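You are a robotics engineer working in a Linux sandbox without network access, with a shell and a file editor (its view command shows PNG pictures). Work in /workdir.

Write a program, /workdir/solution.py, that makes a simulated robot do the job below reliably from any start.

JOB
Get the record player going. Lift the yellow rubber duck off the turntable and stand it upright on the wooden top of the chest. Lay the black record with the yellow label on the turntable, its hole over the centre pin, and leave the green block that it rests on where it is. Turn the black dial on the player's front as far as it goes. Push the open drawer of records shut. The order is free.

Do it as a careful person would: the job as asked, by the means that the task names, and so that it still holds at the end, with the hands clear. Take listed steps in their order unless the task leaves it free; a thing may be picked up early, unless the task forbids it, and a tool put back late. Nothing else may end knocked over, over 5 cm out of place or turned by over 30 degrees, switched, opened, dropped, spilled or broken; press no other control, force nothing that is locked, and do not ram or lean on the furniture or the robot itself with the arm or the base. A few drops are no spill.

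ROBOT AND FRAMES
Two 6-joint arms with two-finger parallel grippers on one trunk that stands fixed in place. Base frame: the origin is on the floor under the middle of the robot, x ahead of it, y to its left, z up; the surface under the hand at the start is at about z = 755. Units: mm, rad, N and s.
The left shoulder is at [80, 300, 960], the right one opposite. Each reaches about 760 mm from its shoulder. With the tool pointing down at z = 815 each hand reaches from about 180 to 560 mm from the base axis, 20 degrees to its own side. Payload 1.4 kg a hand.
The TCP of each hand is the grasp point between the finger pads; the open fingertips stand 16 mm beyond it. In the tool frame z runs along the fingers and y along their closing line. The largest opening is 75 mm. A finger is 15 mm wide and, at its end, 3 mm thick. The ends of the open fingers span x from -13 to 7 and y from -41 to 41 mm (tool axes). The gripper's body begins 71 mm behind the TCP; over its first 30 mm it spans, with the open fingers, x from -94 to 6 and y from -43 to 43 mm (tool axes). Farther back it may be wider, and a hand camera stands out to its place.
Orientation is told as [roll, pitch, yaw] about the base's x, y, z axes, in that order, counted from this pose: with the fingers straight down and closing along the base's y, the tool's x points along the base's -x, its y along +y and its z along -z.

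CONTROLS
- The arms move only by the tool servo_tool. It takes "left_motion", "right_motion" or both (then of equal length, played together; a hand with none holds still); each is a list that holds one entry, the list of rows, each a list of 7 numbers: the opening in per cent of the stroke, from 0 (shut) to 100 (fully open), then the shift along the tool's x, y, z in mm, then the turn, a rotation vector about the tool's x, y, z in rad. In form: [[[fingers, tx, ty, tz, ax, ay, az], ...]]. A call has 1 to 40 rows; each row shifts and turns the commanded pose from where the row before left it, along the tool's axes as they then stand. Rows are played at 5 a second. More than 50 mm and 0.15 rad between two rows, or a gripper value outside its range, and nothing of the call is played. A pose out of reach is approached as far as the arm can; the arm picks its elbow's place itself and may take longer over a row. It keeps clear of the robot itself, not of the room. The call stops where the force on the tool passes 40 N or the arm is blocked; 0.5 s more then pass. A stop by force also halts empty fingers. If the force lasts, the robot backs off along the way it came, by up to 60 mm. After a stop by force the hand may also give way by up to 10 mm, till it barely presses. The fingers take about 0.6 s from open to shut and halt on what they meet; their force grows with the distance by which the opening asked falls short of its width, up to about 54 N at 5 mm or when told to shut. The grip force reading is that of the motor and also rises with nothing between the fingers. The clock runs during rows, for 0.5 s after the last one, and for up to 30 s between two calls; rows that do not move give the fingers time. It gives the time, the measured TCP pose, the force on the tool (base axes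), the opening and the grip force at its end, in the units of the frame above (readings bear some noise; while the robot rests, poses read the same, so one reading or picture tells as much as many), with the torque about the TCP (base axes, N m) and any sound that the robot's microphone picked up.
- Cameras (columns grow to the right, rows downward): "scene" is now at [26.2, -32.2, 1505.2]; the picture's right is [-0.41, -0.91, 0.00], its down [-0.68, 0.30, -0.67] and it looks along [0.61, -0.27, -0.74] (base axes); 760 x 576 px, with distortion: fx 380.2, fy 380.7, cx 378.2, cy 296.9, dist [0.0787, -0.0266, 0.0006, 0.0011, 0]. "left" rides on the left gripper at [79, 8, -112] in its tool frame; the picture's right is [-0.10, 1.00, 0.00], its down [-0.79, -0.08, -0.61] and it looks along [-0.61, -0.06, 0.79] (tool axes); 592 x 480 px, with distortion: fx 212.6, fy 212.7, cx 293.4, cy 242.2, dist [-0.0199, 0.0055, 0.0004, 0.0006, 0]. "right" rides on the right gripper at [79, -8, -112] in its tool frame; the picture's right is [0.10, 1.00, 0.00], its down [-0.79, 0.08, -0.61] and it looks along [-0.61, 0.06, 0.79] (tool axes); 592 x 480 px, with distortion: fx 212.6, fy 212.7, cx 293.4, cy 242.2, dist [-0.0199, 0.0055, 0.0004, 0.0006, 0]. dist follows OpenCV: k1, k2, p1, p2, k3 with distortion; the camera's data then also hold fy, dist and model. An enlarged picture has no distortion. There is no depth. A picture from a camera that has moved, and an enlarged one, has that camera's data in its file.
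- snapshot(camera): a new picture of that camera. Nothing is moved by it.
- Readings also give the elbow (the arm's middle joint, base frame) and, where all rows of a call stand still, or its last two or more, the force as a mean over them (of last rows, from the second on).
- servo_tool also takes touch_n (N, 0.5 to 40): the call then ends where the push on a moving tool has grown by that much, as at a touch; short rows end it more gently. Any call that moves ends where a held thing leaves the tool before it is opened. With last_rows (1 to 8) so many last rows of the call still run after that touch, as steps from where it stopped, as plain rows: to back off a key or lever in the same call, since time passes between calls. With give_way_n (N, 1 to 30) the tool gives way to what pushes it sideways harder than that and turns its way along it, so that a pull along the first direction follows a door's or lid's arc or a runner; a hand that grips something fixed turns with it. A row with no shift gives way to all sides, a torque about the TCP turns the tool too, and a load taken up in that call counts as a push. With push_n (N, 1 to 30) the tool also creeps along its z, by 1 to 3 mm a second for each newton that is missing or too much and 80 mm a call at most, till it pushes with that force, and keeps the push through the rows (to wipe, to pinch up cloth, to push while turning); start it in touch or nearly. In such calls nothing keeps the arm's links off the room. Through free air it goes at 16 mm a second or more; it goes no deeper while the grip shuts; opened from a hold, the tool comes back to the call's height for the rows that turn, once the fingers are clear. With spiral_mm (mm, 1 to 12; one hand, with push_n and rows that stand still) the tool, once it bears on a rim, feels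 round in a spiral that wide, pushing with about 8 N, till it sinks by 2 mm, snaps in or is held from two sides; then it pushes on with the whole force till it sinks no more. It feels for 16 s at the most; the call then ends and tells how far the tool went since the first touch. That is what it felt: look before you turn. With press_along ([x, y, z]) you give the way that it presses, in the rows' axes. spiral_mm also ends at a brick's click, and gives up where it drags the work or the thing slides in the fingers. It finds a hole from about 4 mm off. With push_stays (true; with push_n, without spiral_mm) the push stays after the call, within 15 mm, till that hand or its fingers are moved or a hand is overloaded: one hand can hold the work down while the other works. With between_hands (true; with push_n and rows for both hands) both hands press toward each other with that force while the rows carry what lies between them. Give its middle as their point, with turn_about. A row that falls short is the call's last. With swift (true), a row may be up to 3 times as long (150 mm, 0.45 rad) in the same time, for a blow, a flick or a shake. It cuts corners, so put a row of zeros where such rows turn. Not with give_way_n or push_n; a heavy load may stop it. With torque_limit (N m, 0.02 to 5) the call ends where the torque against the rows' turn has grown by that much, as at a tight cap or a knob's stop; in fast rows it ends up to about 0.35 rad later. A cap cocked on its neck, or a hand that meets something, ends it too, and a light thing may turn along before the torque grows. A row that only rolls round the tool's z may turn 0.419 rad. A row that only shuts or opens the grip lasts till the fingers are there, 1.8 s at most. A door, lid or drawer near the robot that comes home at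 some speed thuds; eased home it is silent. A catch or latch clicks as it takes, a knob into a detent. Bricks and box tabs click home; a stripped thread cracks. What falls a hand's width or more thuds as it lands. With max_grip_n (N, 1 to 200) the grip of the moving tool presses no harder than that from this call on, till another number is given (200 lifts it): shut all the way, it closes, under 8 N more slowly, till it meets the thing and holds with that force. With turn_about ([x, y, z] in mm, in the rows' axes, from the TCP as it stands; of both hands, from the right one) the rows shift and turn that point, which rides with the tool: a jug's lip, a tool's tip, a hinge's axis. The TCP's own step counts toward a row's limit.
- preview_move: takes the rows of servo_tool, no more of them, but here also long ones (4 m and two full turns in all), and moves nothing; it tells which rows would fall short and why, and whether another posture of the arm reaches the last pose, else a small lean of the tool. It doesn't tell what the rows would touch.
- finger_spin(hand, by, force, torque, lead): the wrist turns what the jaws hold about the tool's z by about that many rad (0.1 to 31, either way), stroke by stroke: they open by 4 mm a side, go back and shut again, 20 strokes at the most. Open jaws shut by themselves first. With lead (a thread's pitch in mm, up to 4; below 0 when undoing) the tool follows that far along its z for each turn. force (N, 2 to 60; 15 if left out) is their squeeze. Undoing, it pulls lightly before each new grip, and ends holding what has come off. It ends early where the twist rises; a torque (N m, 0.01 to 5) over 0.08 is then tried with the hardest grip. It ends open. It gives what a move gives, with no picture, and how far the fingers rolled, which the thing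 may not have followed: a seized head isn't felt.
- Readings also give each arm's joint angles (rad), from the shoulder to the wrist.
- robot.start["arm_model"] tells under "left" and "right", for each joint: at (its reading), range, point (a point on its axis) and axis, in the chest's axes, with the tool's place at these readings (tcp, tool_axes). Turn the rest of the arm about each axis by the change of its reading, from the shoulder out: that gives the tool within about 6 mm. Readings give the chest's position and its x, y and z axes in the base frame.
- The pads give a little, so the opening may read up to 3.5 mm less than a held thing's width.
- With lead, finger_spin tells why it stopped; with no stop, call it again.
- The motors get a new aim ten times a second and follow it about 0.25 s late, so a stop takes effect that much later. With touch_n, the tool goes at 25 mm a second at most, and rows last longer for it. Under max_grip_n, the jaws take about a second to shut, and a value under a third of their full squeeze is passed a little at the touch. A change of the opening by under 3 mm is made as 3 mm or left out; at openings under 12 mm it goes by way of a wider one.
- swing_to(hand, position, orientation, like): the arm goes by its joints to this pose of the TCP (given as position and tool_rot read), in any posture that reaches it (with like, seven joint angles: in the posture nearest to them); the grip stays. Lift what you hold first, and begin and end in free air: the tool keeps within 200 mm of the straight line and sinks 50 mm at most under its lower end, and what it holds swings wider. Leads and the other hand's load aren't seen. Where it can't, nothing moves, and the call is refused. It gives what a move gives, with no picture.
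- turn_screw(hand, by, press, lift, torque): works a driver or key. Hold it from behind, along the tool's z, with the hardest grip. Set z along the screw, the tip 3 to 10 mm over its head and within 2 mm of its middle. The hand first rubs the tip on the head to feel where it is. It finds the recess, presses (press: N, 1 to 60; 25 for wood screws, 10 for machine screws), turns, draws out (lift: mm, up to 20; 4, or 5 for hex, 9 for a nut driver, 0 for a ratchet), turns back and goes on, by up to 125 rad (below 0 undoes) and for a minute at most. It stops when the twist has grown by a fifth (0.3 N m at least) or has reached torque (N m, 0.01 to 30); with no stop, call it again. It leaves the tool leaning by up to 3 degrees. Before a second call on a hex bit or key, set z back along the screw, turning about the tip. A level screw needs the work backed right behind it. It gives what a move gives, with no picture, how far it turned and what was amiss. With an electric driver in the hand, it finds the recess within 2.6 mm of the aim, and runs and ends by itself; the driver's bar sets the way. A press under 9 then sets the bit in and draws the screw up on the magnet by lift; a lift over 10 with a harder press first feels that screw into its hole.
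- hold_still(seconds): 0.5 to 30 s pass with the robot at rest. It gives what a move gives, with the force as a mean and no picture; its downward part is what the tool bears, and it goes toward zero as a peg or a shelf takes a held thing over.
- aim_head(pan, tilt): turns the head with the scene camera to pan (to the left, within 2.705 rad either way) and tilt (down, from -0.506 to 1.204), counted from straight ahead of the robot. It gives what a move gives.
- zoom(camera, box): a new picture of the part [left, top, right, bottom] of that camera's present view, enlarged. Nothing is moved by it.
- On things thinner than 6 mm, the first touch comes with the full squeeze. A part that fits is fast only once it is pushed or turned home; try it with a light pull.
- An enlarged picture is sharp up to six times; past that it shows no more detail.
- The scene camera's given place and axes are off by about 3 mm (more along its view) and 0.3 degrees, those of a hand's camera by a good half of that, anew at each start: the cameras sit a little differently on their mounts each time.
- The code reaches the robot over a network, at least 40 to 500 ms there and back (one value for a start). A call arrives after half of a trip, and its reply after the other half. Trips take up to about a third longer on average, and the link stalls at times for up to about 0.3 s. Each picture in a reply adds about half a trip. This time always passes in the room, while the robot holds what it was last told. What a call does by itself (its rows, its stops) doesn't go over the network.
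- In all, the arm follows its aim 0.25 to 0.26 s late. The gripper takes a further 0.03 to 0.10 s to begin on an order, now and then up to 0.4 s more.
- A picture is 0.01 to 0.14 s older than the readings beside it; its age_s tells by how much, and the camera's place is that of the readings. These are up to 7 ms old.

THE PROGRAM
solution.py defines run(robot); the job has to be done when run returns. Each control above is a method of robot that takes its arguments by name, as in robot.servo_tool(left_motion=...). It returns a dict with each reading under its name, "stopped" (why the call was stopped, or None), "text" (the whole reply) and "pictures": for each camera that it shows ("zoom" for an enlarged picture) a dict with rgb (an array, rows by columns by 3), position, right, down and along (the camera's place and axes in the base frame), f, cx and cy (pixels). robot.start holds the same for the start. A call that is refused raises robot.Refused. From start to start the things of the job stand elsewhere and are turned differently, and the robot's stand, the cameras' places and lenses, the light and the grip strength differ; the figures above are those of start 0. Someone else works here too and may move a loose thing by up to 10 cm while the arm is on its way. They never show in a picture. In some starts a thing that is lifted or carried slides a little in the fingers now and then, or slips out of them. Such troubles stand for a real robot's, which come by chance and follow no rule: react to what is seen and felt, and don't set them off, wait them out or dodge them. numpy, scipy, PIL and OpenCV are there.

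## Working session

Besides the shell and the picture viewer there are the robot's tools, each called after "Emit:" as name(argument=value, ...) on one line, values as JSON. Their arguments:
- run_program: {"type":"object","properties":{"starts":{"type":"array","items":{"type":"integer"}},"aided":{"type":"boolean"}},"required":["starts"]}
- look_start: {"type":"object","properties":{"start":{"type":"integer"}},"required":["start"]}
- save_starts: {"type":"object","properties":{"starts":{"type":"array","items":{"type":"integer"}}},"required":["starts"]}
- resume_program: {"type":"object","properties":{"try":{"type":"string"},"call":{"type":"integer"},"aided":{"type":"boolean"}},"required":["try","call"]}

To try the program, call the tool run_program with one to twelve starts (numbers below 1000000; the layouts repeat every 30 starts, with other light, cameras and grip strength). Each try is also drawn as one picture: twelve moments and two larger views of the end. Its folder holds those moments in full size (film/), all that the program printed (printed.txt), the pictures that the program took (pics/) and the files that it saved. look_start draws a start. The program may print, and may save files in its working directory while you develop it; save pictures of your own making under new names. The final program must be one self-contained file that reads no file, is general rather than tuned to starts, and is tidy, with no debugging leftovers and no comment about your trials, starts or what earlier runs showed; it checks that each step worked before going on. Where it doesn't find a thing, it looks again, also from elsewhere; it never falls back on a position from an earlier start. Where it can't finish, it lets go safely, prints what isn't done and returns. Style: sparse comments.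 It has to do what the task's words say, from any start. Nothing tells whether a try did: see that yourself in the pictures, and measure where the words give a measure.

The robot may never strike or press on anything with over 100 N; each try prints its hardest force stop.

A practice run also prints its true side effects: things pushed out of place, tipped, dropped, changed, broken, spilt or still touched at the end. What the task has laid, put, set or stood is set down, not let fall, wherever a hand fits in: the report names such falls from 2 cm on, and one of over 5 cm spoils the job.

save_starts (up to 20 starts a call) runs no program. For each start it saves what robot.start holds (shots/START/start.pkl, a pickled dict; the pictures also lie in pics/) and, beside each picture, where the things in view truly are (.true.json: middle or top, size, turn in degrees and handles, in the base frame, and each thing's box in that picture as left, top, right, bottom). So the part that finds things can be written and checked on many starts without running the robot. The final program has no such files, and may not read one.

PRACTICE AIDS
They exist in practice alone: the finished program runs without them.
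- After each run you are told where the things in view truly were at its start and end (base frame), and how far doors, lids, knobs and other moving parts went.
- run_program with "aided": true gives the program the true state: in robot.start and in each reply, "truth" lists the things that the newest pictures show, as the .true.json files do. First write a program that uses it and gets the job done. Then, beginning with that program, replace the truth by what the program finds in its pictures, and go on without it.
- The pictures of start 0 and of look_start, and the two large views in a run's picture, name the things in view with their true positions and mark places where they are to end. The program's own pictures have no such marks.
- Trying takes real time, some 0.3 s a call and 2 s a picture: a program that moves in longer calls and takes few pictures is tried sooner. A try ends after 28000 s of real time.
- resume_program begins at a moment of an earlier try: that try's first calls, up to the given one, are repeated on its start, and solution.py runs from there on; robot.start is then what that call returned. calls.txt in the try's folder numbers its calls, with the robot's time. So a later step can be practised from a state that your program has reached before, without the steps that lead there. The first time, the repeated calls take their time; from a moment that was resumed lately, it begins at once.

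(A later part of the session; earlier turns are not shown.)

```bash
cd /workdir/dev; cat src/b_see.py
```

```text
# ---------------------------------------------------------------- the things

DECK, MAT, BLOCK = 70.4, 84., 60.
RECORD, LABEL, HOLE = 87.5, 43.9, 19.
DIAL = np.array([145., -146., 40.])
DRAWER_FRONT = -162.
DUCK = np.array([[-3., 0., 20.3, 34., 35.5, 20.2], [15.4, 0., 53.6, 20.4, 20.4, 20.8], [-29., 0., 23., 12., 27., 16.]])
HEAD = DUCK[1, :3]


def outline(corners, face, step):
    """Edge points of a bright patch: place, tangent, way to the bright side, surface normal."""
    corners, rows = np.array(corners, float), []
    for a, b in zip(corners, np.roll(corners, -1, 0)):
        along, count = unit(b - a), max(3, int(np.linalg.norm(b - a) / step))
        inward = np.cross(face, along)
        inward *= np.sign(inward @ (corners.mean(0) - a))
        rows += [[a + (b - a) * (i + .5) / count, along, inward, face] for i in range(count)]
    return np.array(rows)


def ring(radius, z, bright_side, count):
    a = (np.arange(count) + .5) * 2 * np.pi / count
    out = np.stack([np.cos(a), np.sin(a), 0 * a], 1)
    return np.stack([radius * out + z * UP, np.cross(UP, out), bright_side * out, np.tile(UP, (count, 1))], 1)


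def front_patch(x0, x1, z0, z1, y, step):
    return outline([(x0, y, z0), (x1, y, z0), (x1, y, z1), (x0, y, z1)], -BACK, step)


PLAYER_EDGES = np.concatenate([
    outline([(-120.3, -125.1, DECK), (200.1, -125.1, DECK), (200.1, 125.1, DECK), (-120.3, 125.1, DECK)], UP, 7),
    ring(96, MAT, 1, 100), front_patch(-110.2, 80.3, 19.6, 60.4, -135.6, 6)])
LABEL_EDGES = np.concatenate([ring(LABEL, 0, -1, 80), ring(HOLE, 0, 1, 30)])
TAG_EDGES = front_patch(-29.5, 56.5, -78.5, -58, DRAWER_FRONT - 0.7, 4)
TONE_ARM = np.array([(155, y, 125 - 0.24 * y, 8) for y in range(-50, 120, 11)]
                    + [(155, -67, 133, 17), (172, -67, 136, 12), (155, 85, 92, 22)])


def floor_under(p):
    if np.hypot(p[0], p[1]) < 100:
        return MAT
    return DECK if -130 < p[0] < 210 and abs(p[1]) < 135 else 0.


def over_chest(p, inset=0.):
    return -208 + inset < p[0] < 668 - inset and -165 + inset < p[1] < 268 - inset


def box_distance(points, low, high):
    d = np.maximum(np.array(low) - points, points - np.array(high))
    return np.linalg.norm(np.maximum(d, 0), axis=-1) + np.minimum(d.max(-1), 0)


def post_distance(points, centre, radius, bottom, top):
    flat = np.stack([np.linalg.norm(points[..., :2] - centre[:2], axis=-1), points[..., 2]], -1)
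    return box_distance(flat, (-radius, bottom), (radius, top))


def body_distance(points):
    """From the duck's body, for points in the duck's own axes."""
    offset = points - DUCK[0, :3]
    size = np.linalg.norm(offset / DUCK[0, 3:], axis=-1)
    return (size - 1) * size / np.linalg.norm(offset / DUCK[0, 3:] ** 2, axis=-1)


# ---------------------------------------------------------------- seeing

def sample(image, uv):
    flat = np.asarray(uv, np.float32).reshape(-1, 2)
    grid = np.concatenate([flat, np.zeros((-len(flat) % 512, 2), np.float32)]).reshape(-1, 512, 2)
    out = cv2.remap(image, grid, None, cv2.INTER_LINEAR)
    return out.reshape(-1, *image.shape[2:])[:len(flat)].reshape(*uv.shape[:-1], *image.shape[2:])


class View:
    """A picture with its camera; free is 0 where the robot hides the room."""

    def __init__(self, picture, white=None):
        rgb = picture['rgb'].astype(np.float32)
        if white is None:
            pixels = rgb[::4, ::4].reshape(-1, 3)
            pale = pixels[pixels.min(1) >= np.percentile(pixels.min(1), 65)]
            white = np.median(pale, 0) + 1
        self.white = white / white.mean()
        self.rgb = cv2.GaussianBlur(rgb / self.white, (0, 0), 0.6)
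        self.grey = np.ascontiguousarray(self.rgb[..., 1])
        self.chroma = np.maximum(self.rgb[..., :2].min(2) - self.rgb[..., 2], 0)
        self.yellow = self.chroma / (self.rgb.max(2) + 15)
        self.position = np.array(picture['position'], float)
        self.axes = np.array([picture['right'], picture['down'], picture['along']], float).T
        self.focal = np.array([picture['f'], picture.get('fy', picture['f'])])
        self.centre = np.array([picture['cx'], picture['cy']])
        self.dist = np.array(picture.get('dist', [0] * 5), float)
        self.size = np.array(rgb.shape[1::-1])
        self.free = np.ones(rgb.shape[:2], np.float32)

    def project(self, points):
        d = (points - self.position) @ self.axes
        x, y = (np.clip(d[..., i] / np.maximum(d[..., 2], 1), -2.5, 2.5) for i in (0, 1))
        r, (k1, k2, p1, p2, _) = x * x + y * y, self.dist
        s = 1 + k1 * np.minimum(r, 2.5) + k2 * np.minimum(r, 2.5) ** 2
        bent = [x * s + 2 * p1 * x * y + p2 * (r + 2 * x * x), y * s + p1 * (r + 2 * y * y) + 2 * p2 * x * y]
        return self.centre + self.focal * np.stack(bent, -1)

    def rays(self, uv):
        flat = (np.asarray(uv, float).reshape(-1, 1, 2) - self.centre) / self.focal
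        xy = cv2.undistortPoints(flat, EYE, self.dist).reshape(-1, 2)
        return unit(np.c_[xy, np.ones(len(xy))] @ self.axes.T)

    def at_height(self, ray, z):
        return self.position + ray * (z - self.position[2]) / min(ray[2], -1e-3)

    def hide_balls(self, centres, radii):
        depth = (centres - self.position) @ self.axes[:, 2]
        for uv, d, r in zip(self.project(centres), depth, radii):
            if d > 1.5 * r:
                cv2.circle(self.free, (int(uv[0]), int(uv[1])), int(self.focal[0] * (r + 4) / d), 0, -1)

    def hide_hull(self, points):
        points = points[unit(points - self.position) @ self.axes[:, 2] > 0.2]
        if len(points) > 2:
            cv2.fillConvexPoly(self.free, cv2.convexHull(self.project(points).astype(np.int32)), 0)

    def hide_gripper(self, p, axes, width):
        parts = [[(x, y, z) for x in (-96, 8) for y in (-43, 43) for z in (-69, -95)],
                 [(x, y, z) for x in (-76, -12) for y in (-31, 31) for z in (-90, -150)]]
        finger = ((13, -8, 4), (-28, -45, 10), (-58, -90, 27), (-78, -96, 28))
        for s in (1, -1):
            for pair in zip(finger, finger[1:]):
                parts.append([(x, s * (width / 2 + y), z) for z, back, t in pair for x in (back, 10) for y in (-1, t)])
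        for part in parts:
            self.hide_hull(p + np.array(part) @ axes.T)
        self.free = cv2.erode(self.free, np.ones((int(self.focal[0] / 100) * 2 + 1,) * 2))

    def yellow_blobs(self, level):
        """Pixel lists of the yellow patches, largest first."""
        mask = (self.yellow > level) & (self.chroma > 14) & (self.free > 0)
        mask = cv2.morphologyEx(mask.astype(np.uint8), cv2.MORPH_CLOSE, np.ones((3, 3)))
        _, labels, stats, _ = cv2.connectedComponentsWithStats(mask)
        order = [i for i in np.argsort(-stats[:, 4]) if i and stats[i, 4] > 30]
        return [np.argwhere(labels == i)[:, ::-1] for i in order[:25]]


class EdgeFit:
    """Moves an edge model, by a turn about pivot and a shift, onto the edges of a picture."""

    def __init__(self, view, image, free, edges, pivot, spread):
        self.view, self.image, self.free, self.edges, self.pivot = view, image, free, edges, pivot
        self.root, self.stiffness = np.linalg.cholesky(spread).T, np.linalg.inv(spread)
        self.x, self.support, self.seen, self.information = np.zeros(6), 0., 0, np.zeros((6, 6))

    def strain(self, x):
        return (x @ self.stiffness * x).sum(-1)

    def move(self, points, x=None):
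        x = self.x if x is None else x
        return (points - self.pivot) @ np.swapaxes(turn(x[..., :3]), -1, -2) + (self.pivot + x[..., 3:])[..., None, :]

    def undo(self, p, axes):
        back = turn(-self.x[:3])
        return self.pivot + back @ (p - self.pivot - self.x[3:]), back @ axes

    def visible(self, x):
        view, points = self.view, self.move(self.edges[:, 0], x)
        along, inward, face = (self.edges[:, i] @ turn(x[:3]).T for i in (1, 2, 3))
        uv, sight = view.project(points), unit(points - view.position)
        tangent = unit(view.project(points + 0.5 * along) - uv + 1e-9)
        normal = tangent[:, ::-1] * [-1, 1]
        normal *= np.sign(((view.project(points + 0.5 * inward) - uv) * normal).sum(1))[:, None]
        ok = (sight @ view.axes[:, 2] > 0.4) & ((sight * face).sum(1) < -0.02)
        ok &= (uv > 3).all(1) & (uv < view.size - 4).all(1) & (sample(self.free, uv) > 0.99)
        return self.edges[ok, 0], uv[ok], tangent[ok], normal[ok]

    def offsets(self, uv, tangent, normal, reach):
        blur = max(0.8, reach / 6)
        s = np.arange(-reach - 3, reach + 3.01, 0.5)
        line = uv[:, None] + normal[:, None] * s[:, None]
        profile = np.mean([sample(self.image, line + k * tangent[:, None]) for k in (-1.5, 0, 1.5)], 0)
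        slope = 2 * gaussian_filter1d(profile, 2 * blur, order=1, axis=1)
        contrast = slope / (gaussian_filter1d(profile, 3 * blur, axis=1) + 12)
        peak = (slope >= np.roll(slope, 1, 1)) & (slope > np.roll(slope, -1, 1)) & (np.abs(s) <= reach)
        score = peak * np.minimum(contrast, 0.15 + 0.2 * contrast) * np.exp(-0.5 * (s / reach) ** 2)
        k, i = np.arange(len(uv)), np.clip(score.argmax(1), 1, len(s) - 2)
        a, b, c, found = slope[k, i - 1], slope[k, i], slope[k, i + 1], score[k, i] > 0
        offset = s[i] + found * 0.25 * (a - c) / np.minimum(a - 2 * b + c, -1e-6)
        return offset, found * np.clip((contrast[k, i] - 0.02) / 0.04, 0, 1)

    def polish(self, x, reaches):
        steps = np.array([1e-4] * 3 + [0.02] * 3)
        for reach in reaches:
            points, uv, tangent, normal = self.visible(x)
            if len(points) < 8:
                return x, 0., 0, np.zeros((6, 6))
            offset, trust = self.offsets(uv, tangent, normal, reach)
            jacobian = ((self.view.project(self.move(points, x + np.diag(steps))) - uv) * normal).sum(-1).T / steps
            change = np.zeros(6)
            for k in range(1, 7):
                weight = trust / 4 / (1 + ((offset - jacobian @ change) / max(0.5, reach * 0.6 ** k)) ** 2) ** 2
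                information = jacobian.T @ (jacobian * weight[:, None])
                change = np.linalg.solve(information + self.stiffness, jacobian.T @ (weight * offset) - self.stiffness @ x)
            x = x + change
        return x, (trust * np.exp(-0.5 * (offset - jacobian @ change) ** 2)).sum(), len(points), information

    def search(self, tries=3000, blur=3.5, reaches=(8, 5, 3, 2, 2)):
        points, _, _, normal = (part[::2] for part in self.visible(np.zeros(6)))
        if len(points) < 4:
            return self
        smooth = cv2.GaussianBlur(np.log(self.image + 15), (0, 0), blur)
        slope = np.dstack([cv2.Sobel(smooth, cv2.CV_32F, 1, 0), cv2.Sobel(smooth, cv2.CV_32F, 0, 1)]) * blur / 8
        slope *= (self.free / (np.linalg.norm(slope, axis=2) + 0.1))[..., None]
        random = np.random.default_rng(0)

        def rate(x):
            match = (sample(slope, self.view.project(self.move(points, x))) * normal).sum(-1)
            return np.maximum(match, -0.1).mean(1) - 0.004 * self.strain(x)

        x = random.normal(size=(tries, 6)) @ self.root
        x = x[np.argsort(-rate(x))[:24]]
        for scale in (.3, .2, .12):
            near = x[:, None] + random.normal(size=(24, 40, 6)) @ self.root * scale * (np.arange(40) > 0)[:, None]
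            x = near[np.arange(24), rate(near.reshape(-1, 6)).reshape(24, 40).argmax(1)]
        fits = [self.polish(guess, reaches) for guess in [np.zeros(6), *x[np.argsort(-rate(x))[:5]]]]
        self.x, self.support, self.seen, self.information = max(fits, key=lambda f: f[1] - 0.5 * self.strain(f[0]))
        return self


def placed(edges, origin, axes):
    edges = edges @ axes.T
    edges[:, 0] += origin
    return edges


def fit_player(view, pivot, spread, origin=np.zeros(3), axes=EYE, **options):
    free = view.free * (cv2.dilate(view.yellow, np.ones((5, 5))) < 0.36)
    return EdgeFit(view, view.grey, free, placed(PLAYER_EDGES, origin, axes), pivot, spread).search(**options)


def find_player(view, top=755., cell=8.):
    """Matches the pale deck, dark mat and wooden rim in a plan view; returns support, origin, axes."""
    xs, ys = np.arange(-400, 1250, cell), np.arange(-1200, 1200, cell)
    plan = np.stack([*np.meshgrid(xs, ys), np.full((len(ys), len(xs)), top + 76)], -1)
    ahead = unit(plan - view.position) @ view.axes[:, 2] > 0.55
    colour = np.log(sample(view.rgb, view.project(plan)) * ahead[..., None] + 15)
    light, red = colour[..., 1], colour[..., 0] - colour[..., 1]
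    gx, gy = np.meshgrid(*[np.arange(-34, 35) * cell] * 2)
    radius, guesses = np.hypot(gx, gy), []

    def mean(image, mask):
        return cv2.filter2D(image, -1, (mask / mask.sum()).astype(np.float32))

    dark = mean(light, (radius < 90) & (radius > 45))
    for a in rad(np.arange(0, 360, 5)):
        x, y = gx * np.cos(a) + gy * np.sin(a), gy * np.cos(a) - gx * np.sin(a)
        outside = np.maximum(np.abs(x - 40) - 160, np.abs(y) - 125)
        deck, rim = (outside < -4) & (radius > 106), (outside > 4) & (outside < 30) & (y < 110)
        pale = mean(light, deck)
        spread = np.sqrt(np.maximum(mean(light * light, deck) - pale * pale, 0))
        score = pale - np.maximum(dark, mean(light, rim)) - 0.7 * spread
        score += 2 * np.minimum(mean(red, rim) - mean(red, deck), 0.3)
        i, j = np.unravel_index(score.argmax(), score.shape)
        guesses.append((score[i, j], np.array([xs[j], ys[i], top]), turn(a * UP)))
    found = []
    for sector in range(0, 72, 9):
        _, origin, axes = max(guesses[sector:sector + 9], key=lambda g: g[0])
        fit = fit_player(view, origin, variances(.003, .003, .06, 10, 10, 6), origin, axes, tries=600, blur=2.)
        found.append((fit.support, origin + fit.x[3:], turn(fit.x[2] * UP) @ axes))
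    return max(found, key=lambda f: f[0])


def duck_cover(view, rays, place, axes, softness):
    """How far each ray meets the duck, from 0 to 1."""
    eye, local, depth = (view.position - place) @ axes, rays @ axes, []
    for part in DUCK:
        a, b = (eye - part[:3]) / part[3:], unit(local / part[3:])
        depth.append((1 - np.sqrt(np.maximum(a @ a - (b @ a) ** 2, 0))) * part[3:].mean())
    return 0.5 + 0.5 * np.tanh(np.max(depth, 0) / softness)


def fit_duck(view, guess, sigma, yaws):
    """Fits the upright duck's outline to the yellow around guess; returns overlap, place, yaw."""
    middle = guess + 35 * UP
    sight = unit(middle - view.position)
    across = unit(np.cross(sight, UP))
    a, b = combinations(*[np.linspace(-75, 75, 56)] * 2)
    points = middle + np.outer(a, across) + np.outer(b, np.cross(sight, across))
    uv = view.project(points)
    yellow, chroma, light = (sample(image, uv) for image in (view.yellow, view.chroma, view.grey))
    free = sample(view.free, uv) > 0.99
    ground, level = np.percentile(yellow * free, [45, 92])
    if level < max(0.25, ground + 0.05):
        return 0., guess, 0.
    pure, strong = (yellow - ground) / (level - ground), chroma / np.percentile(chroma * free, 92)
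    target = np.clip(4 * np.minimum(pure - 0.52, strong - 0.38) + 0.5, 0, 1)
    glare = light >= np.percentile(light[target > 0.5], 60)
    body = np.pad((target > 0.5).reshape(56, 56), 12)
    body |= binary_closing(body, np.ones((3, 3)), 8) & np.pad(glare.reshape(56, 56), 12)
    body |= np.pad((glare & (yellow > 0.3 * level)).reshape(56, 56), 12)
    filled = binary_fill_holes(body)[12:-12, 12:-12].ravel()
    target = np.where(filled & (target < 0.5), 1, target)[free]
    rays = unit(points[free] - view.position)

    def cover(x, softness):
        return duck_cover(view, rays, guess + x[:3], turn(x[3] * UP), softness)

    def solve(x, softness):
        return least_squares(lambda x: np.r_[cover(x, softness) - target, x[:3] / sigma], x,
                             x_scale=[1, 1, 1, .05], diff_step=None, max_nfev=12)

    rough = sorted((solve(np.array([0, 0, 0, yaw]), 3.) for yaw in yaws), key=lambda r: r.cost)
    x = min((solve(r.x, 1.5) for r in rough[:3]), key=lambda r: r.cost).x
    model = cover(x, 1.)
    return np.minimum(model, target).sum() / max(np.maximum(model, target).sum(), 450), guess + x[:3], x[3]


def find_duck(view):
    found = [(0., None, 0.)]
    for blob in view.yellow_blobs(0.3):
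        ray = unit(view.rays(blob).mean(0))
        for floor in (MAT, DECK, 0.):
            guess = view.at_height(ray, floor + 32) - 32 * UP
            area = len(blob) * (np.linalg.norm(guess - view.position) / view.focal[0]) ** 2
            if over_chest(guess) and floor_under(guess) == floor and 1200 < area < 20000:
                found.append(fit_duck(view, guess, [15, 15, 1], rad(np.arange(0, 360, 45))))
    return max(found, key=lambda f: f[0])


def fit_label(view, guess, spread, axes=EYE, **options):
    """Returns the share of the label's edge that was found, its centre and its normal."""
    fit = EdgeFit(view, view.chroma, view.free, placed(LABEL_EDGES, guess, axes), guess, spread).search(**options)
    return fit.support / len(LABEL_EDGES), guess + fit.x[3:], turn(fit.x[:3]) @ axes[:, 2]


def find_label(view, heights):
    """Tries each yellow patch as the label at the given heights; None is the height that its width tells."""
    found = [(0., None, UP)]
    for blob in view.yellow_blobs(0.2):
        rays = view.rays(blob)
        ray = unit(rays.mean(0))
        across = unit(np.cross(ray, UP))
        low, high = np.percentile(np.arctan2(rays @ across, rays @ ray), [0.5, 99.5])
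        by_width = view.position + unit(ray + across * (low + high) / 2) * 0.97 * LABEL / np.sin((high - low) / 2 + 1e-4)
        if not -120 < by_width[2] < 200:
            continue
        for guess in [by_width if z is None else view.at_height(ray, z) for z in heights]:
            if over_chest(guess, -30):
                found.append(fit_label(view, guess, variances(.04, .04, .001, 6, 6, 6), tries=500, blur=2.))
    return max(found, key=lambda f: f[0])


def dial_angle(view):
    """The turn of the dial, told by the white mark on its wing; None where the mark is not seen."""
    face = DIAL - 11 * BACK
    scale = view.focal[0] / np.linalg.norm(face - view.position)
    image = cv2.GaussianBlur(np.log(view.grey + 15), (0, 0), 0.35 * scale)
    mark = front_patch(-1.1, 1.1, 4, 12.2, 0, 1)

    def match(angles, xs, zs):
        angle, x, z = combinations(angles, xs, zs)
        axes, origin = np.swapaxes(turn(np.outer(angle, BACK)), 1, 2), face + np.stack([x, 0 * x, z], 1)[:, None]
        inside, outside = (sample(image, view.project(origin + (mark[:, 0] + s * mark[:, 2]) @ axes)) for s in (.4, -.4))
        score = np.tanh(3 * (inside - outside)).mean(1) + (inside - outside).mean(1)
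        return [values[score.argmax()] for values in (score, angle, x, z)]

    _, angle, x, z = match(rad(np.arange(-12, 79, 3)), *[np.linspace(-5, 5, 26)] * 2)
    fine = np.linspace(-1, 1, 21)
    score, angle, _, _ = match(angle + rad(5) * fine, x + 0.8 * fine, z + 0.8 * fine)
    return angle if score > 1.15 else None


def drawer_gap(view):
    """How far the drawer stands open, told by its white tag; None where the tag is not seen."""
    gaps = np.arange(-10., 200.)
    points, inward = TAG_EDGES[:, 0] - gaps[:, None, None] * BACK, TAG_EDGES[:, 2]
    inside, outside = (view.project(points + 3 * s * inward) for s in (1, -1))
    contrast = np.log((sample(view.grey, inside) + 10) / (sample(view.grey, outside) + 10))
    score = (np.minimum(contrast, 0.4) * sample(view.free, outside)).mean(1)
    # The tags of the drawers below look like this one farther out, so the first match counts.
    matches = gaps[score > max(0.2, 0.8 * score.max())]
    return matches[matches < matches[0] + 8].mean() if len(matches) else None
```

```bash
cd /workdir/dev; sed -n 1,360p src/c_job.py
```

```text
# ---------------------------------------------------------------- the job

LANDMARKS = np.array([(x, y, DECK) for x in (-120, 40, 200) for y in (-125, 0, 125)]
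                     + [(0, 0, 140), (-110, -136, 20), (80, -136, 20), (14, -232, -68), (14, -162, -68)], float)
SHELF = np.array([(x, y, BLOCK) for x in (290, 345, 400) for y in (-115, -60, -5, 130)], float)
MIDDLE = np.array([40., -20., 60.])
FOLDED = np.array([-0.5, -0.7, 2.4, 0.9, np.pi / 2, 0.])
FLAT = np.array([1., 1., 0.])
NO_LOAD = np.zeros((0, 4))
DIAL_STOP = rad(60)
LEAST_WIDTH = {'duck': 22., 'record': 0.45}


class Job:
    def __init__(self, robot):
        self.robot = robot
        self.arm, self.spare = Arm(robot, 'right'), Arm(robot, 'left')
        self.eye = self.eye_fit = self.picture = None
        self.duck, self.duck_yaw = None, 0.
        self.record, self.record_normal = None, UP
        self.block = None
        self.drawer, self.dial, self.dial_home = 120., 0., False
        self.held = self.hold = None

    # ------------------------------------------------------------ pictures

    def view_of(self, camera, picture, white=None):
        view, arm = View(picture, white), self.arm
        if camera == 'scene':
            view.position, view.axes = (view.position - arm.origin) @ arm.frame, arm.frame.T @ view.axes
            if self.eye_fit:
                view.position, view.axes = self.eye_fit.undo(view.position, view.axes)
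            self.eye = view.position
            for either in (arm, self.spare):
                view.hide_balls(*either.balls(either.q, load=NO_LOAD, whole=True)[:2])
        else:
            (p, axes), (read, read_axes, _) = arm.pose(), forward(arm.side, arm.q)
            twist = axes @ read_axes.T
            view.position, view.axes = p + twist @ (view.position - read), twist @ view.axes
            view.hide_gripper(p, axes, arm.width)
        return view

    def look(self, camera):
        self.picture = self.robot.snapshot(camera=camera)['pictures'][camera]
        return self.view_of(camera, self.picture)

    def enlarge(self, camera, view, centre, radius):
        reach = radius * view.axes.T[:2]
        uv = view.project(centre + np.vstack([reach, -reach]))
        half = view.size * np.clip((np.ptp(uv, axis=0) / view.size).max(), 1 / 6, 1) / 2
        middle = np.clip(view.project(centre), half, view.size - half)
        reply = self.robot.zoom(camera=camera, box=[int(v) for v in (*(middle - half), *(middle + half))])
        return self.view_of(camera, reply['pictures']['zoom'], view.white)

    def locate_player(self):
        self.spare.follow([FOLDED])
        pan, tilt = self.robot.start['head pan, tilt']
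        for attempt, offset in enumerate((0., 0., 0., -0.6, 0.6, -1.2, 1.2)):
            if attempt in (1, 2):
                self.arm.follow([FOLDED - [1.4 * (attempt - 1), 0, 0.3, 0, 0, 0]])
            if offset:
                self.robot.aim_head(pan=float(np.clip(pan + offset, -2.7, 2.7)), tilt=tilt)
            support, origin, axes = find_player(self.look('scene'))
            if support > 165:
                for arm in (self.arm, self.spare):
                    arm.origin, arm.frame = origin, axes
                self.view_of('scene', self.picture)
                return
        raise Hitch('the record player was not found')

    def survey(self):
        """With the arm out of the way, finds the record, the duck and the drawer anew."""
        known = [p + ring(45, z, 1, 8)[:, 0] for p, z in ((self.duck, 45), (self.record, 0)) if p is not None]
        tried = []
        while len(tried) < 3 and (not tried or self.duck is None or self.record is None):
            self.park(np.vstack([LANDMARKS, SHELF] + known), tried)
            tried.append(self.arm.q[0])
            self.scan()

    def scan(self):
        view = self.look('scene')
        close = self.enlarge('scene', view, MIDDLE, 230)
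        if self.eye_fit:
            fit = fit_player(close, MAT * UP, variances(1e-5, 1e-5, .03, 8, 8, .01), tries=400)
            for arm in (self.arm, self.spare) if fit.support > 130 else ():
                arm.origin, arm.frame = arm.origin + arm.frame @ fit.x[3:], arm.frame @ turn(fit.x[2] * UP)
        else:
            fit = fit_player(close, MAT * UP, variances(.005, .005, .01, 4, 4, 4), tries=400)
            self.eye_fit = fit if fit.support > 130 else None
        view = self.view_of('scene', self.picture)
        self.record = None
        share, centre, _ = find_label(view, (BLOCK + 1, MAT + 1, 1))
        if share > 0.4:
            close = self.enlarge('scene', view, centre, 75)
            share, centre, normal = find_label(close, (None, centre[2]))
            if share > 0.55 and floor_under(centre) == MAT:
                guess = close.at_height(centre - close.position, MAT + 1)
                share, centre, normal = fit_label(close, guess, variances(.05, .05, .001, 4, 4, .01), tries=300)
            if share > 0.5:
                self.record, self.record_normal = centre, normal
                view.hide_hull(centre + ring(LABEL + 3, 0, 1, 16)[:, 0])
        self.duck = None
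        overlap, place, yaw = find_duck(view)
        if overlap > 0.55:
            close = self.enlarge('scene', view, place + 35 * UP, 80)
            overlap, place, yaw = fit_duck(close, place, [10, 10, 1], rad(np.arange(0, 360, 45)))
            if overlap > 0.75:
                self.duck, self.duck_yaw = place, yaw
        if self.drawer > 4:
            gap = drawer_gap(self.enlarge('scene', view, TAG_EDGES[:, 0].mean(0) - 60 * BACK, 140))
            self.drawer = self.drawer if gap is None else max(gap, 0)

    def sight_player(self):
        """Corrects the arm from its camera's view of the player; returns the view and whether that worked."""
        arm = self.arm
        view = self.look('right')
        view.hide_balls(TONE_ARM[:, :3], TONE_ARM[:, 3])
        p, axes = arm.pose()
        fit = fit_player(view, p + axes @ CAMERA, arm.spread(arm.q), tries=5000)
        doubt = arm.doubt
        if fit.support < 0.72 * fit.seen:
            arm.doubt = 2 * doubt + np.diag(PASSING * 8 * DOUBT ** 2)
            loose = fit_player(view, p + axes @ CAMERA, arm.spread(arm.q), tries=8000)
            if loose.support > max(1.2 * fit.support, 0.55 * loose.seen, 40):
                fit, doubt = loose, arm.doubt
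        arm.doubt = doubt
        found = fit.support > max(35, 0.45 * fit.seen)
        if found:
            arm.learn(-np.r_[fit.x[:3], turn(-fit.x[:3]) @ fit.x[3:]], fit.information)
        return self.view_of('right', self.picture), found

    def overview(self):
        """Looks down at the player from the pose that tells most about the arm's errors."""
        arm = self.arm
        heading, pitch, roll, distance = combinations(rad(np.arange(70, 200, 15)), rad(np.arange(25, 71, 15)),
                                                      rad(np.arange(-120, 121, 30)), [280, 350, 420])
        axes = tool_axes(heading, pitch, roll)
        q, slack = arm.solve(MIDDLE - axes @ CAMERA - distance[:, None] * (axes @ [-0.1, 0, 1]), axes)
        q = q[(slack > 15) & (joint_margin(q) > 0.1) & (np.sin(q[:, 4]) > 0.35)]
        merit = np.linalg.slogdet(arm.spread(q))[1] - 0.3 * np.linalg.norm(q - arm.q, axis=1)
        arm.follow(self.route(q[np.argmax(merit + 0.3 * np.minimum(self.clearance(q), 75))], 65))
        return self.sight_player()

    def calibrate(self):
        sightings = 0
        for _ in range(8):
            sightings += self.overview()[1]
            if sightings == 3:
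                return
        raise Hitch('the hand camera did not recognise the player')

    # ------------------------------------------------------------ planning

    def distances(self, points):
        base = self.arm.origin + points @ self.arm.frame.T
        near = {
            'chest': np.minimum(box_distance(points, (-212, -172, -32), (672, 270, 0)),
                                box_distance(points, (-212, DRAWER_FRONT, -600), (672, 270, 0))),
            'drawer': box_distance(points, (-200, DRAWER_FRONT - self.drawer, -192), (228, 0, -32)),
            'knobs': np.min([post_distance(points, np.array(xy), 15, -136, -112)
                             for xy in ((14, DRAWER_FRONT - self.drawer - 18), (446, DRAWER_FRONT - 18))], 0),
            'player': box_distance(points, (-130, -135, 0), (210, 135, 72)),
            'turntable': post_distance(points, UP, 99, DECK, MAT),
            'dial': box_distance(points, DIAL - 14, DIAL + 14),
            'tone arm': np.min([box_distance(points, (145, -81, 120), (183, -52, 146)),
                                box_distance(points + 0.24 * points[..., 1:2] * UP, (149, -55, 119), (161, 118, 131)),
                                post_distance(points, np.array([155, 85]), 16, DECK, 118)], 0) - 5,
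            'walls': np.minimum(250 - points[..., 1], points[..., 0] + 240),
            'robot': np.minimum(box_distance(base, (-80, -433, 805), (161, 433, 871)),
                                box_distance(base, (-150, -90, 0), (130, 600, 1600))),
        }
        if self.duck is not None:
            parts = self.duck + DUCK[:, :3] @ turn(self.duck_yaw * UP).T
            near['head'] = np.linalg.norm(points - parts[1], axis=-1) - 21
            near['duck'] = post_distance(points, parts[0], 28, parts[0, 2] - 8, parts[0, 2] + 8) - 11
        if self.record is not None:
            near['record'] = post_distance(points, self.record, RECORD, self.record[2] - 2, self.record[2] + 2)
        if self.block is not None:
            near['block'] = post_distance(points, self.block, 44, 0, BLOCK)
        return near

    def clearance(self, q, touch=(), **shape):
        """The least gap between arm and room; fingertips and load may meet the things in touch."""
        centres, radii, tips = self.arm.balls(q, **shape)
        gaps = [(d - radii + 1000 * (tips & (name in touch))).min(-1) for name, d in self.distances(centres).items()]
        # Tool moves cannot steer the wrist across the arm's own base axis.
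        wrist = forward(self.arm.side, q)[2][4]
        ahead = (wrist[..., 0] - 60) * np.cos(q[..., 0]) + (wrist[..., 1] + 300) * np.sin(q[..., 0])
        return np.min(gaps + [3 * (ahead - 70)], 0)

    def rate(self, stages, touch=(), enough=25., **shape):
        """Merit of candidate moves, each a few tool poses: room around the arm, in its joints, in its reach."""
        solved = [self.arm.solve(p, axes) for p, axes in stages]
        q, slack = np.array([s[0] for s in solved]), np.min([s[1] for s in solved], 0)
        margin = joint_margin(q).min(0)
        travel = np.abs(np.diff(q, axis=0)).max((0, 2), initial=0)
        merit = 80 * np.minimum(margin, 0.25) + 0.6 * np.minimum(slack, 25) - 15 * np.maximum(travel - 0.6, 0)
        ok = (slack > 1) & (margin > 0.025) & (travel < 1.5)
        merit[~ok] = -np.inf
        if ok.any():
            gap = np.min([self.clearance(at[ok], touch, **shape) for at in (*q, *(q[1:] + q[:-1]) / 2)], 0)
            merit[ok] += np.minimum(gap - enough, 0) + 3 * np.minimum(gap - 0.4 * enough, 0)
        return merit

    @staticmethod
    def best(merit, what):
        if merit.max() < -90:
            raise Hitch(f'there is no way to reach {what}')
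        return int(merit.argmax())

    def route(self, goal, gap):
        start = self.arm.q
        ends = self.clearance(np.array([start, goal]))

        def lack(path):
            q = np.concatenate([np.linspace(a, b, 2 + int(np.abs(b - a).max() / 0.05)) for a, b in zip(path, path[1:])])
            ramps = [end - 2 + 50 * np.abs(q - at).max(1) for end, at in zip(ends, (start, goal))]
            return max(0, (np.minimum(gap, np.minimum(*ramps)) - self.clearance(q)).max())

        def length(path):
            return np.linalg.norm(np.diff(path, axis=0) * [2, 2, 1.5, 1, 1, .5], axis=1).sum()

        random = np.random.default_rng(0)
        path = np.linspace(start, goal, 5)
        short = lack(path)
        for attempt in range(900):
            if short == 0 and (attempt == 0 or attempt > 250):
                break
            bump = np.sin(np.linspace(0, np.pi, 5)) if attempt % 2 else np.arange(5) == random.integers(1, 4)
            change = np.outer(bump, random.normal(size=6) * random.uniform(0.02, 0.6))
            trial = path.copy()
            trial[1:-1] = np.clip(allowed(path + change)[1:-1], LOW + 0.05, HIGH - 0.05)
            if length(trial) < length(path) + 0.2 * short:
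                trial_short = lack(trial)
                if length(trial) + 0.2 * trial_short < length(path) + 0.2 * short:
                    path, short = trial, trial_short
        if short > 0.6 * gap:
            raise Hitch('there is no free way for the arm')
        return list(path[1:])

    def go(self, p, axes, gap=40., within=6.):
        self.arm.follow(self.route(allowed(self.arm.solve(p, axes)[0]), gap))
        self.arm.settle(p, axes, within)

    def sight_gaps(self, q, targets):
        """How far the head camera's lines to the targets pass beside the arm."""
        centres, radii, _ = self.arm.balls(q, load=NO_LOAD, whole=True)
        ahead = centres - self.eye
        along = ahead @ np.swapaxes(unit(targets - self.eye), -1, -2)
        return (np.sqrt(np.maximum((ahead ** 2).sum(-1, keepdims=True) - along ** 2, 0)) - radii[:, None]).min(-2)

    def park(self, targets, tried):
        """Moves the arm clear of the things, and out of the head camera's lines to the targets."""
        arm = self.arm
        base, lean, elbow, pitch = combinations(np.arange(-2., 1.1, 0.25), np.arange(-1.2, 0.5, 0.3),
                                                np.arange(1.6, 2.9, 0.3), [0., 0.6, 1.2])
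        q = np.vstack([arm.q, np.stack([base, lean, elbow, pitch, 0 * base + np.pi / 2, 0 * base], 1)])
        centres = arm.balls(q, whole=True)[0]
        spread = np.linalg.norm((centres - arm.shoulder)[..., :2], axis=-1).max(1)
        strays = (spread > 380) & (centres[..., 0].max(1) > 680)
        merit = np.clip(self.sight_gaps(q, targets), -10, 25).sum(1) + 4 * np.minimum(self.clearance(q), 70)
        merit -= sum(400 * (np.abs(q[:, 0] - base) < 0.7) for base in tried)
        goal = q[np.argmax(merit - 500 * strays - 6 * np.abs(q - arm.q).sum(1))]
        if np.abs(goal - arm.q).max() > 0.05:
            arm.follow(self.route(goal, 50))

    def back_off(self):
        """Draws the hand straight out of a tight place."""
        arm = self.arm
        if self.clearance(arm.q) > 20:
            return
        p, axes = arm.pose()
        ways = unit(np.array([-axes[:, 2], 0.5 * UP - axes[:, 2], UP - 0.5 * axes[:, 2], UP, -BACK, UP - BACK]))
        q = allowed(arm.solve(p + np.multiply.outer([12, 25, 45], ways), axes)[0])
        arm.follow(q[:, self.clearance(q).sum(0).argmax()], step=12)

    def check_hold(self):
        if self.held and self.arm.width < LEAST_WIDTH[self.held]:
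            lost, self.held, self.arm.load = self.held, None, None
            raise Hitch(f'the {lost} slipped out of the fingers')

    # ------------------------------------------------------------ the duck

    def duck_grasps(self):
        """Poses that pinch the duck's head; at the end of its reach the hand stays a little short of the middle."""
        facing = turn(self.duck_yaw * UP)
        head = self.duck + facing @ HEAD
        out = head - self.arm.shoulder
        swing, pitch, roll, short = combinations(sweep_of(-48, 48, 4), sweep_of(8, 71, 3), sweep_of(-42, 42, 6),
                                                 [0, 4, 8] if np.hypot(*out[:2]) > 700 else [0])
        axes = tool_axes(np.arctan2(out[1], out[0]) + swing, pitch, roll)
        p = head + 2 * UP - short[:, None] * axes[..., 2]
        beak = np.maximum(np.abs(axes[..., 1] @ facing[:, 0]) - 0.75, 0)
        merit = self.rate([(p - 45 * axes[..., 2] + 15 * UP, axes), (p, axes)], ('head', 'duck'), opening=STROKE)
        merit -= 14 * np.abs(roll) + 25 * np.abs(pitch - rad(50)) + 5 * np.abs(swing) + 70 * beak + 1.5 * short
        tips = p[:, None] + np.stack(combinations([7], [-38, -28, 28, 38], [-16, 0, 16]), 1) @ np.swapaxes(axes, 1, 2)
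        merit -= 2.5 * np.maximum(8 - body_distance((tips - self.duck) @ facing).min(1), 0)
        return p, axes, merit

    @contextmanager
    def supposing(self, **facts):
        known = {name: getattr(self, name) for name in facts}
        vars(self).update(facts)
        yield

    def platter_turned(self, angle):
        return self.supposing(duck=turn(angle * UP) @ self.duck, duck_yaw=self.duck_yaw + angle)

    def helpful_turn(self):
        """The turn of the platter that would bring the duck within easy reach; 0 if none is needed or helps."""
        now = max(self.duck_grasps()[2].max(), -200)
        if now > 3 or floor_under(self.duck) < MAT:
            return 0.
        angles, merits = sweep_of(-180, 160, 20), []
        for angle in angles:
            with self.platter_turned(angle):
                merits.append(self.duck_grasps()[2].max())
        merits = np.clip(merits, -200, 20)
        merits = (2 * merits + np.roll(merits, 1) + np.roll(merits, -1)) / 4 - 4 * np.abs(angles)
        return angles[merits.argmax()] if merits.max() > now + 8 else 0.

    def wheel_duck(self, angle):
        """Turns the platter with the flat of a fingertip, so that the duck rides towards the robot."""
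        arm = self.arm
        near = np.arctan2(arm.shoulder[1], arm.shoulder[0])
        sweep, first, swing, pitch, roll = combinations(
            np.unique(np.clip(angle, -rad([40, 75]), rad([40, 75]))), near + sweep_of(-90, 90, 10),
            sweep_of(-30, 30, 10), sweep_of(20, 70, 5), rad([-90, -75, -60, 60, 75, 90]))
        axes = tool_axes(near + np.pi + swing, pitch, roll)

        def poses(done, height, i=slice(None)):
            a = first[i] + done * sweep[i]
            return np.stack([80 * np.cos(a), 80 * np.sin(a), 0 * a + MAT + height], -1) - 16 * axes[i, :, 2], axes[i]

        merits = []
        for done, heights in ((0, (45, 20, -3)), (0.33, (-3,)), (0.67, (-3,)), (1, (-3, 20, 45))):
            with self.platter_turned(done * np.clip(angle, -rad(75), rad(75))):
                merits.append(self.rate([poses(done, h) for h in heights], ('turntable', 'player'), 20, opening=0))
        merit = np.min(merits, 0) - 3 * np.abs(roll) - 3 * np.abs(swing) + 10 * pitch + 10 * np.abs(sweep)
        i = self.best(merit, 'the platter')
        arm.grip(0, max_grip_n=20)
        self.go(*poses(0, 45, i), gap=30)
        self.sight_player()
        arm.line(*poses(0, 10, i), within=3)
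        arm.line(*poses(0, -10, i), step=5)
        arm.trace(*poses(np.linspace(0.1, 1, 10), -10, i), step=6)
        self.duck, self.duck_yaw = turn(sweep[i] * UP) @ self.duck, self.duck_yaw + sweep[i]
        arm.line(*poses(1, 45, i), step=8)

    def reach_for_duck(self):
        arm = self.arm
        for _ in range(4):
            p, axes, merit = self.duck_grasps()
            i = self.best(merit, 'the duck')
            self.go(p[i] - 75 * axes[i, :, 2] + 35 * UP, axes[i])
            if not self.sight_duck():
                continue
```

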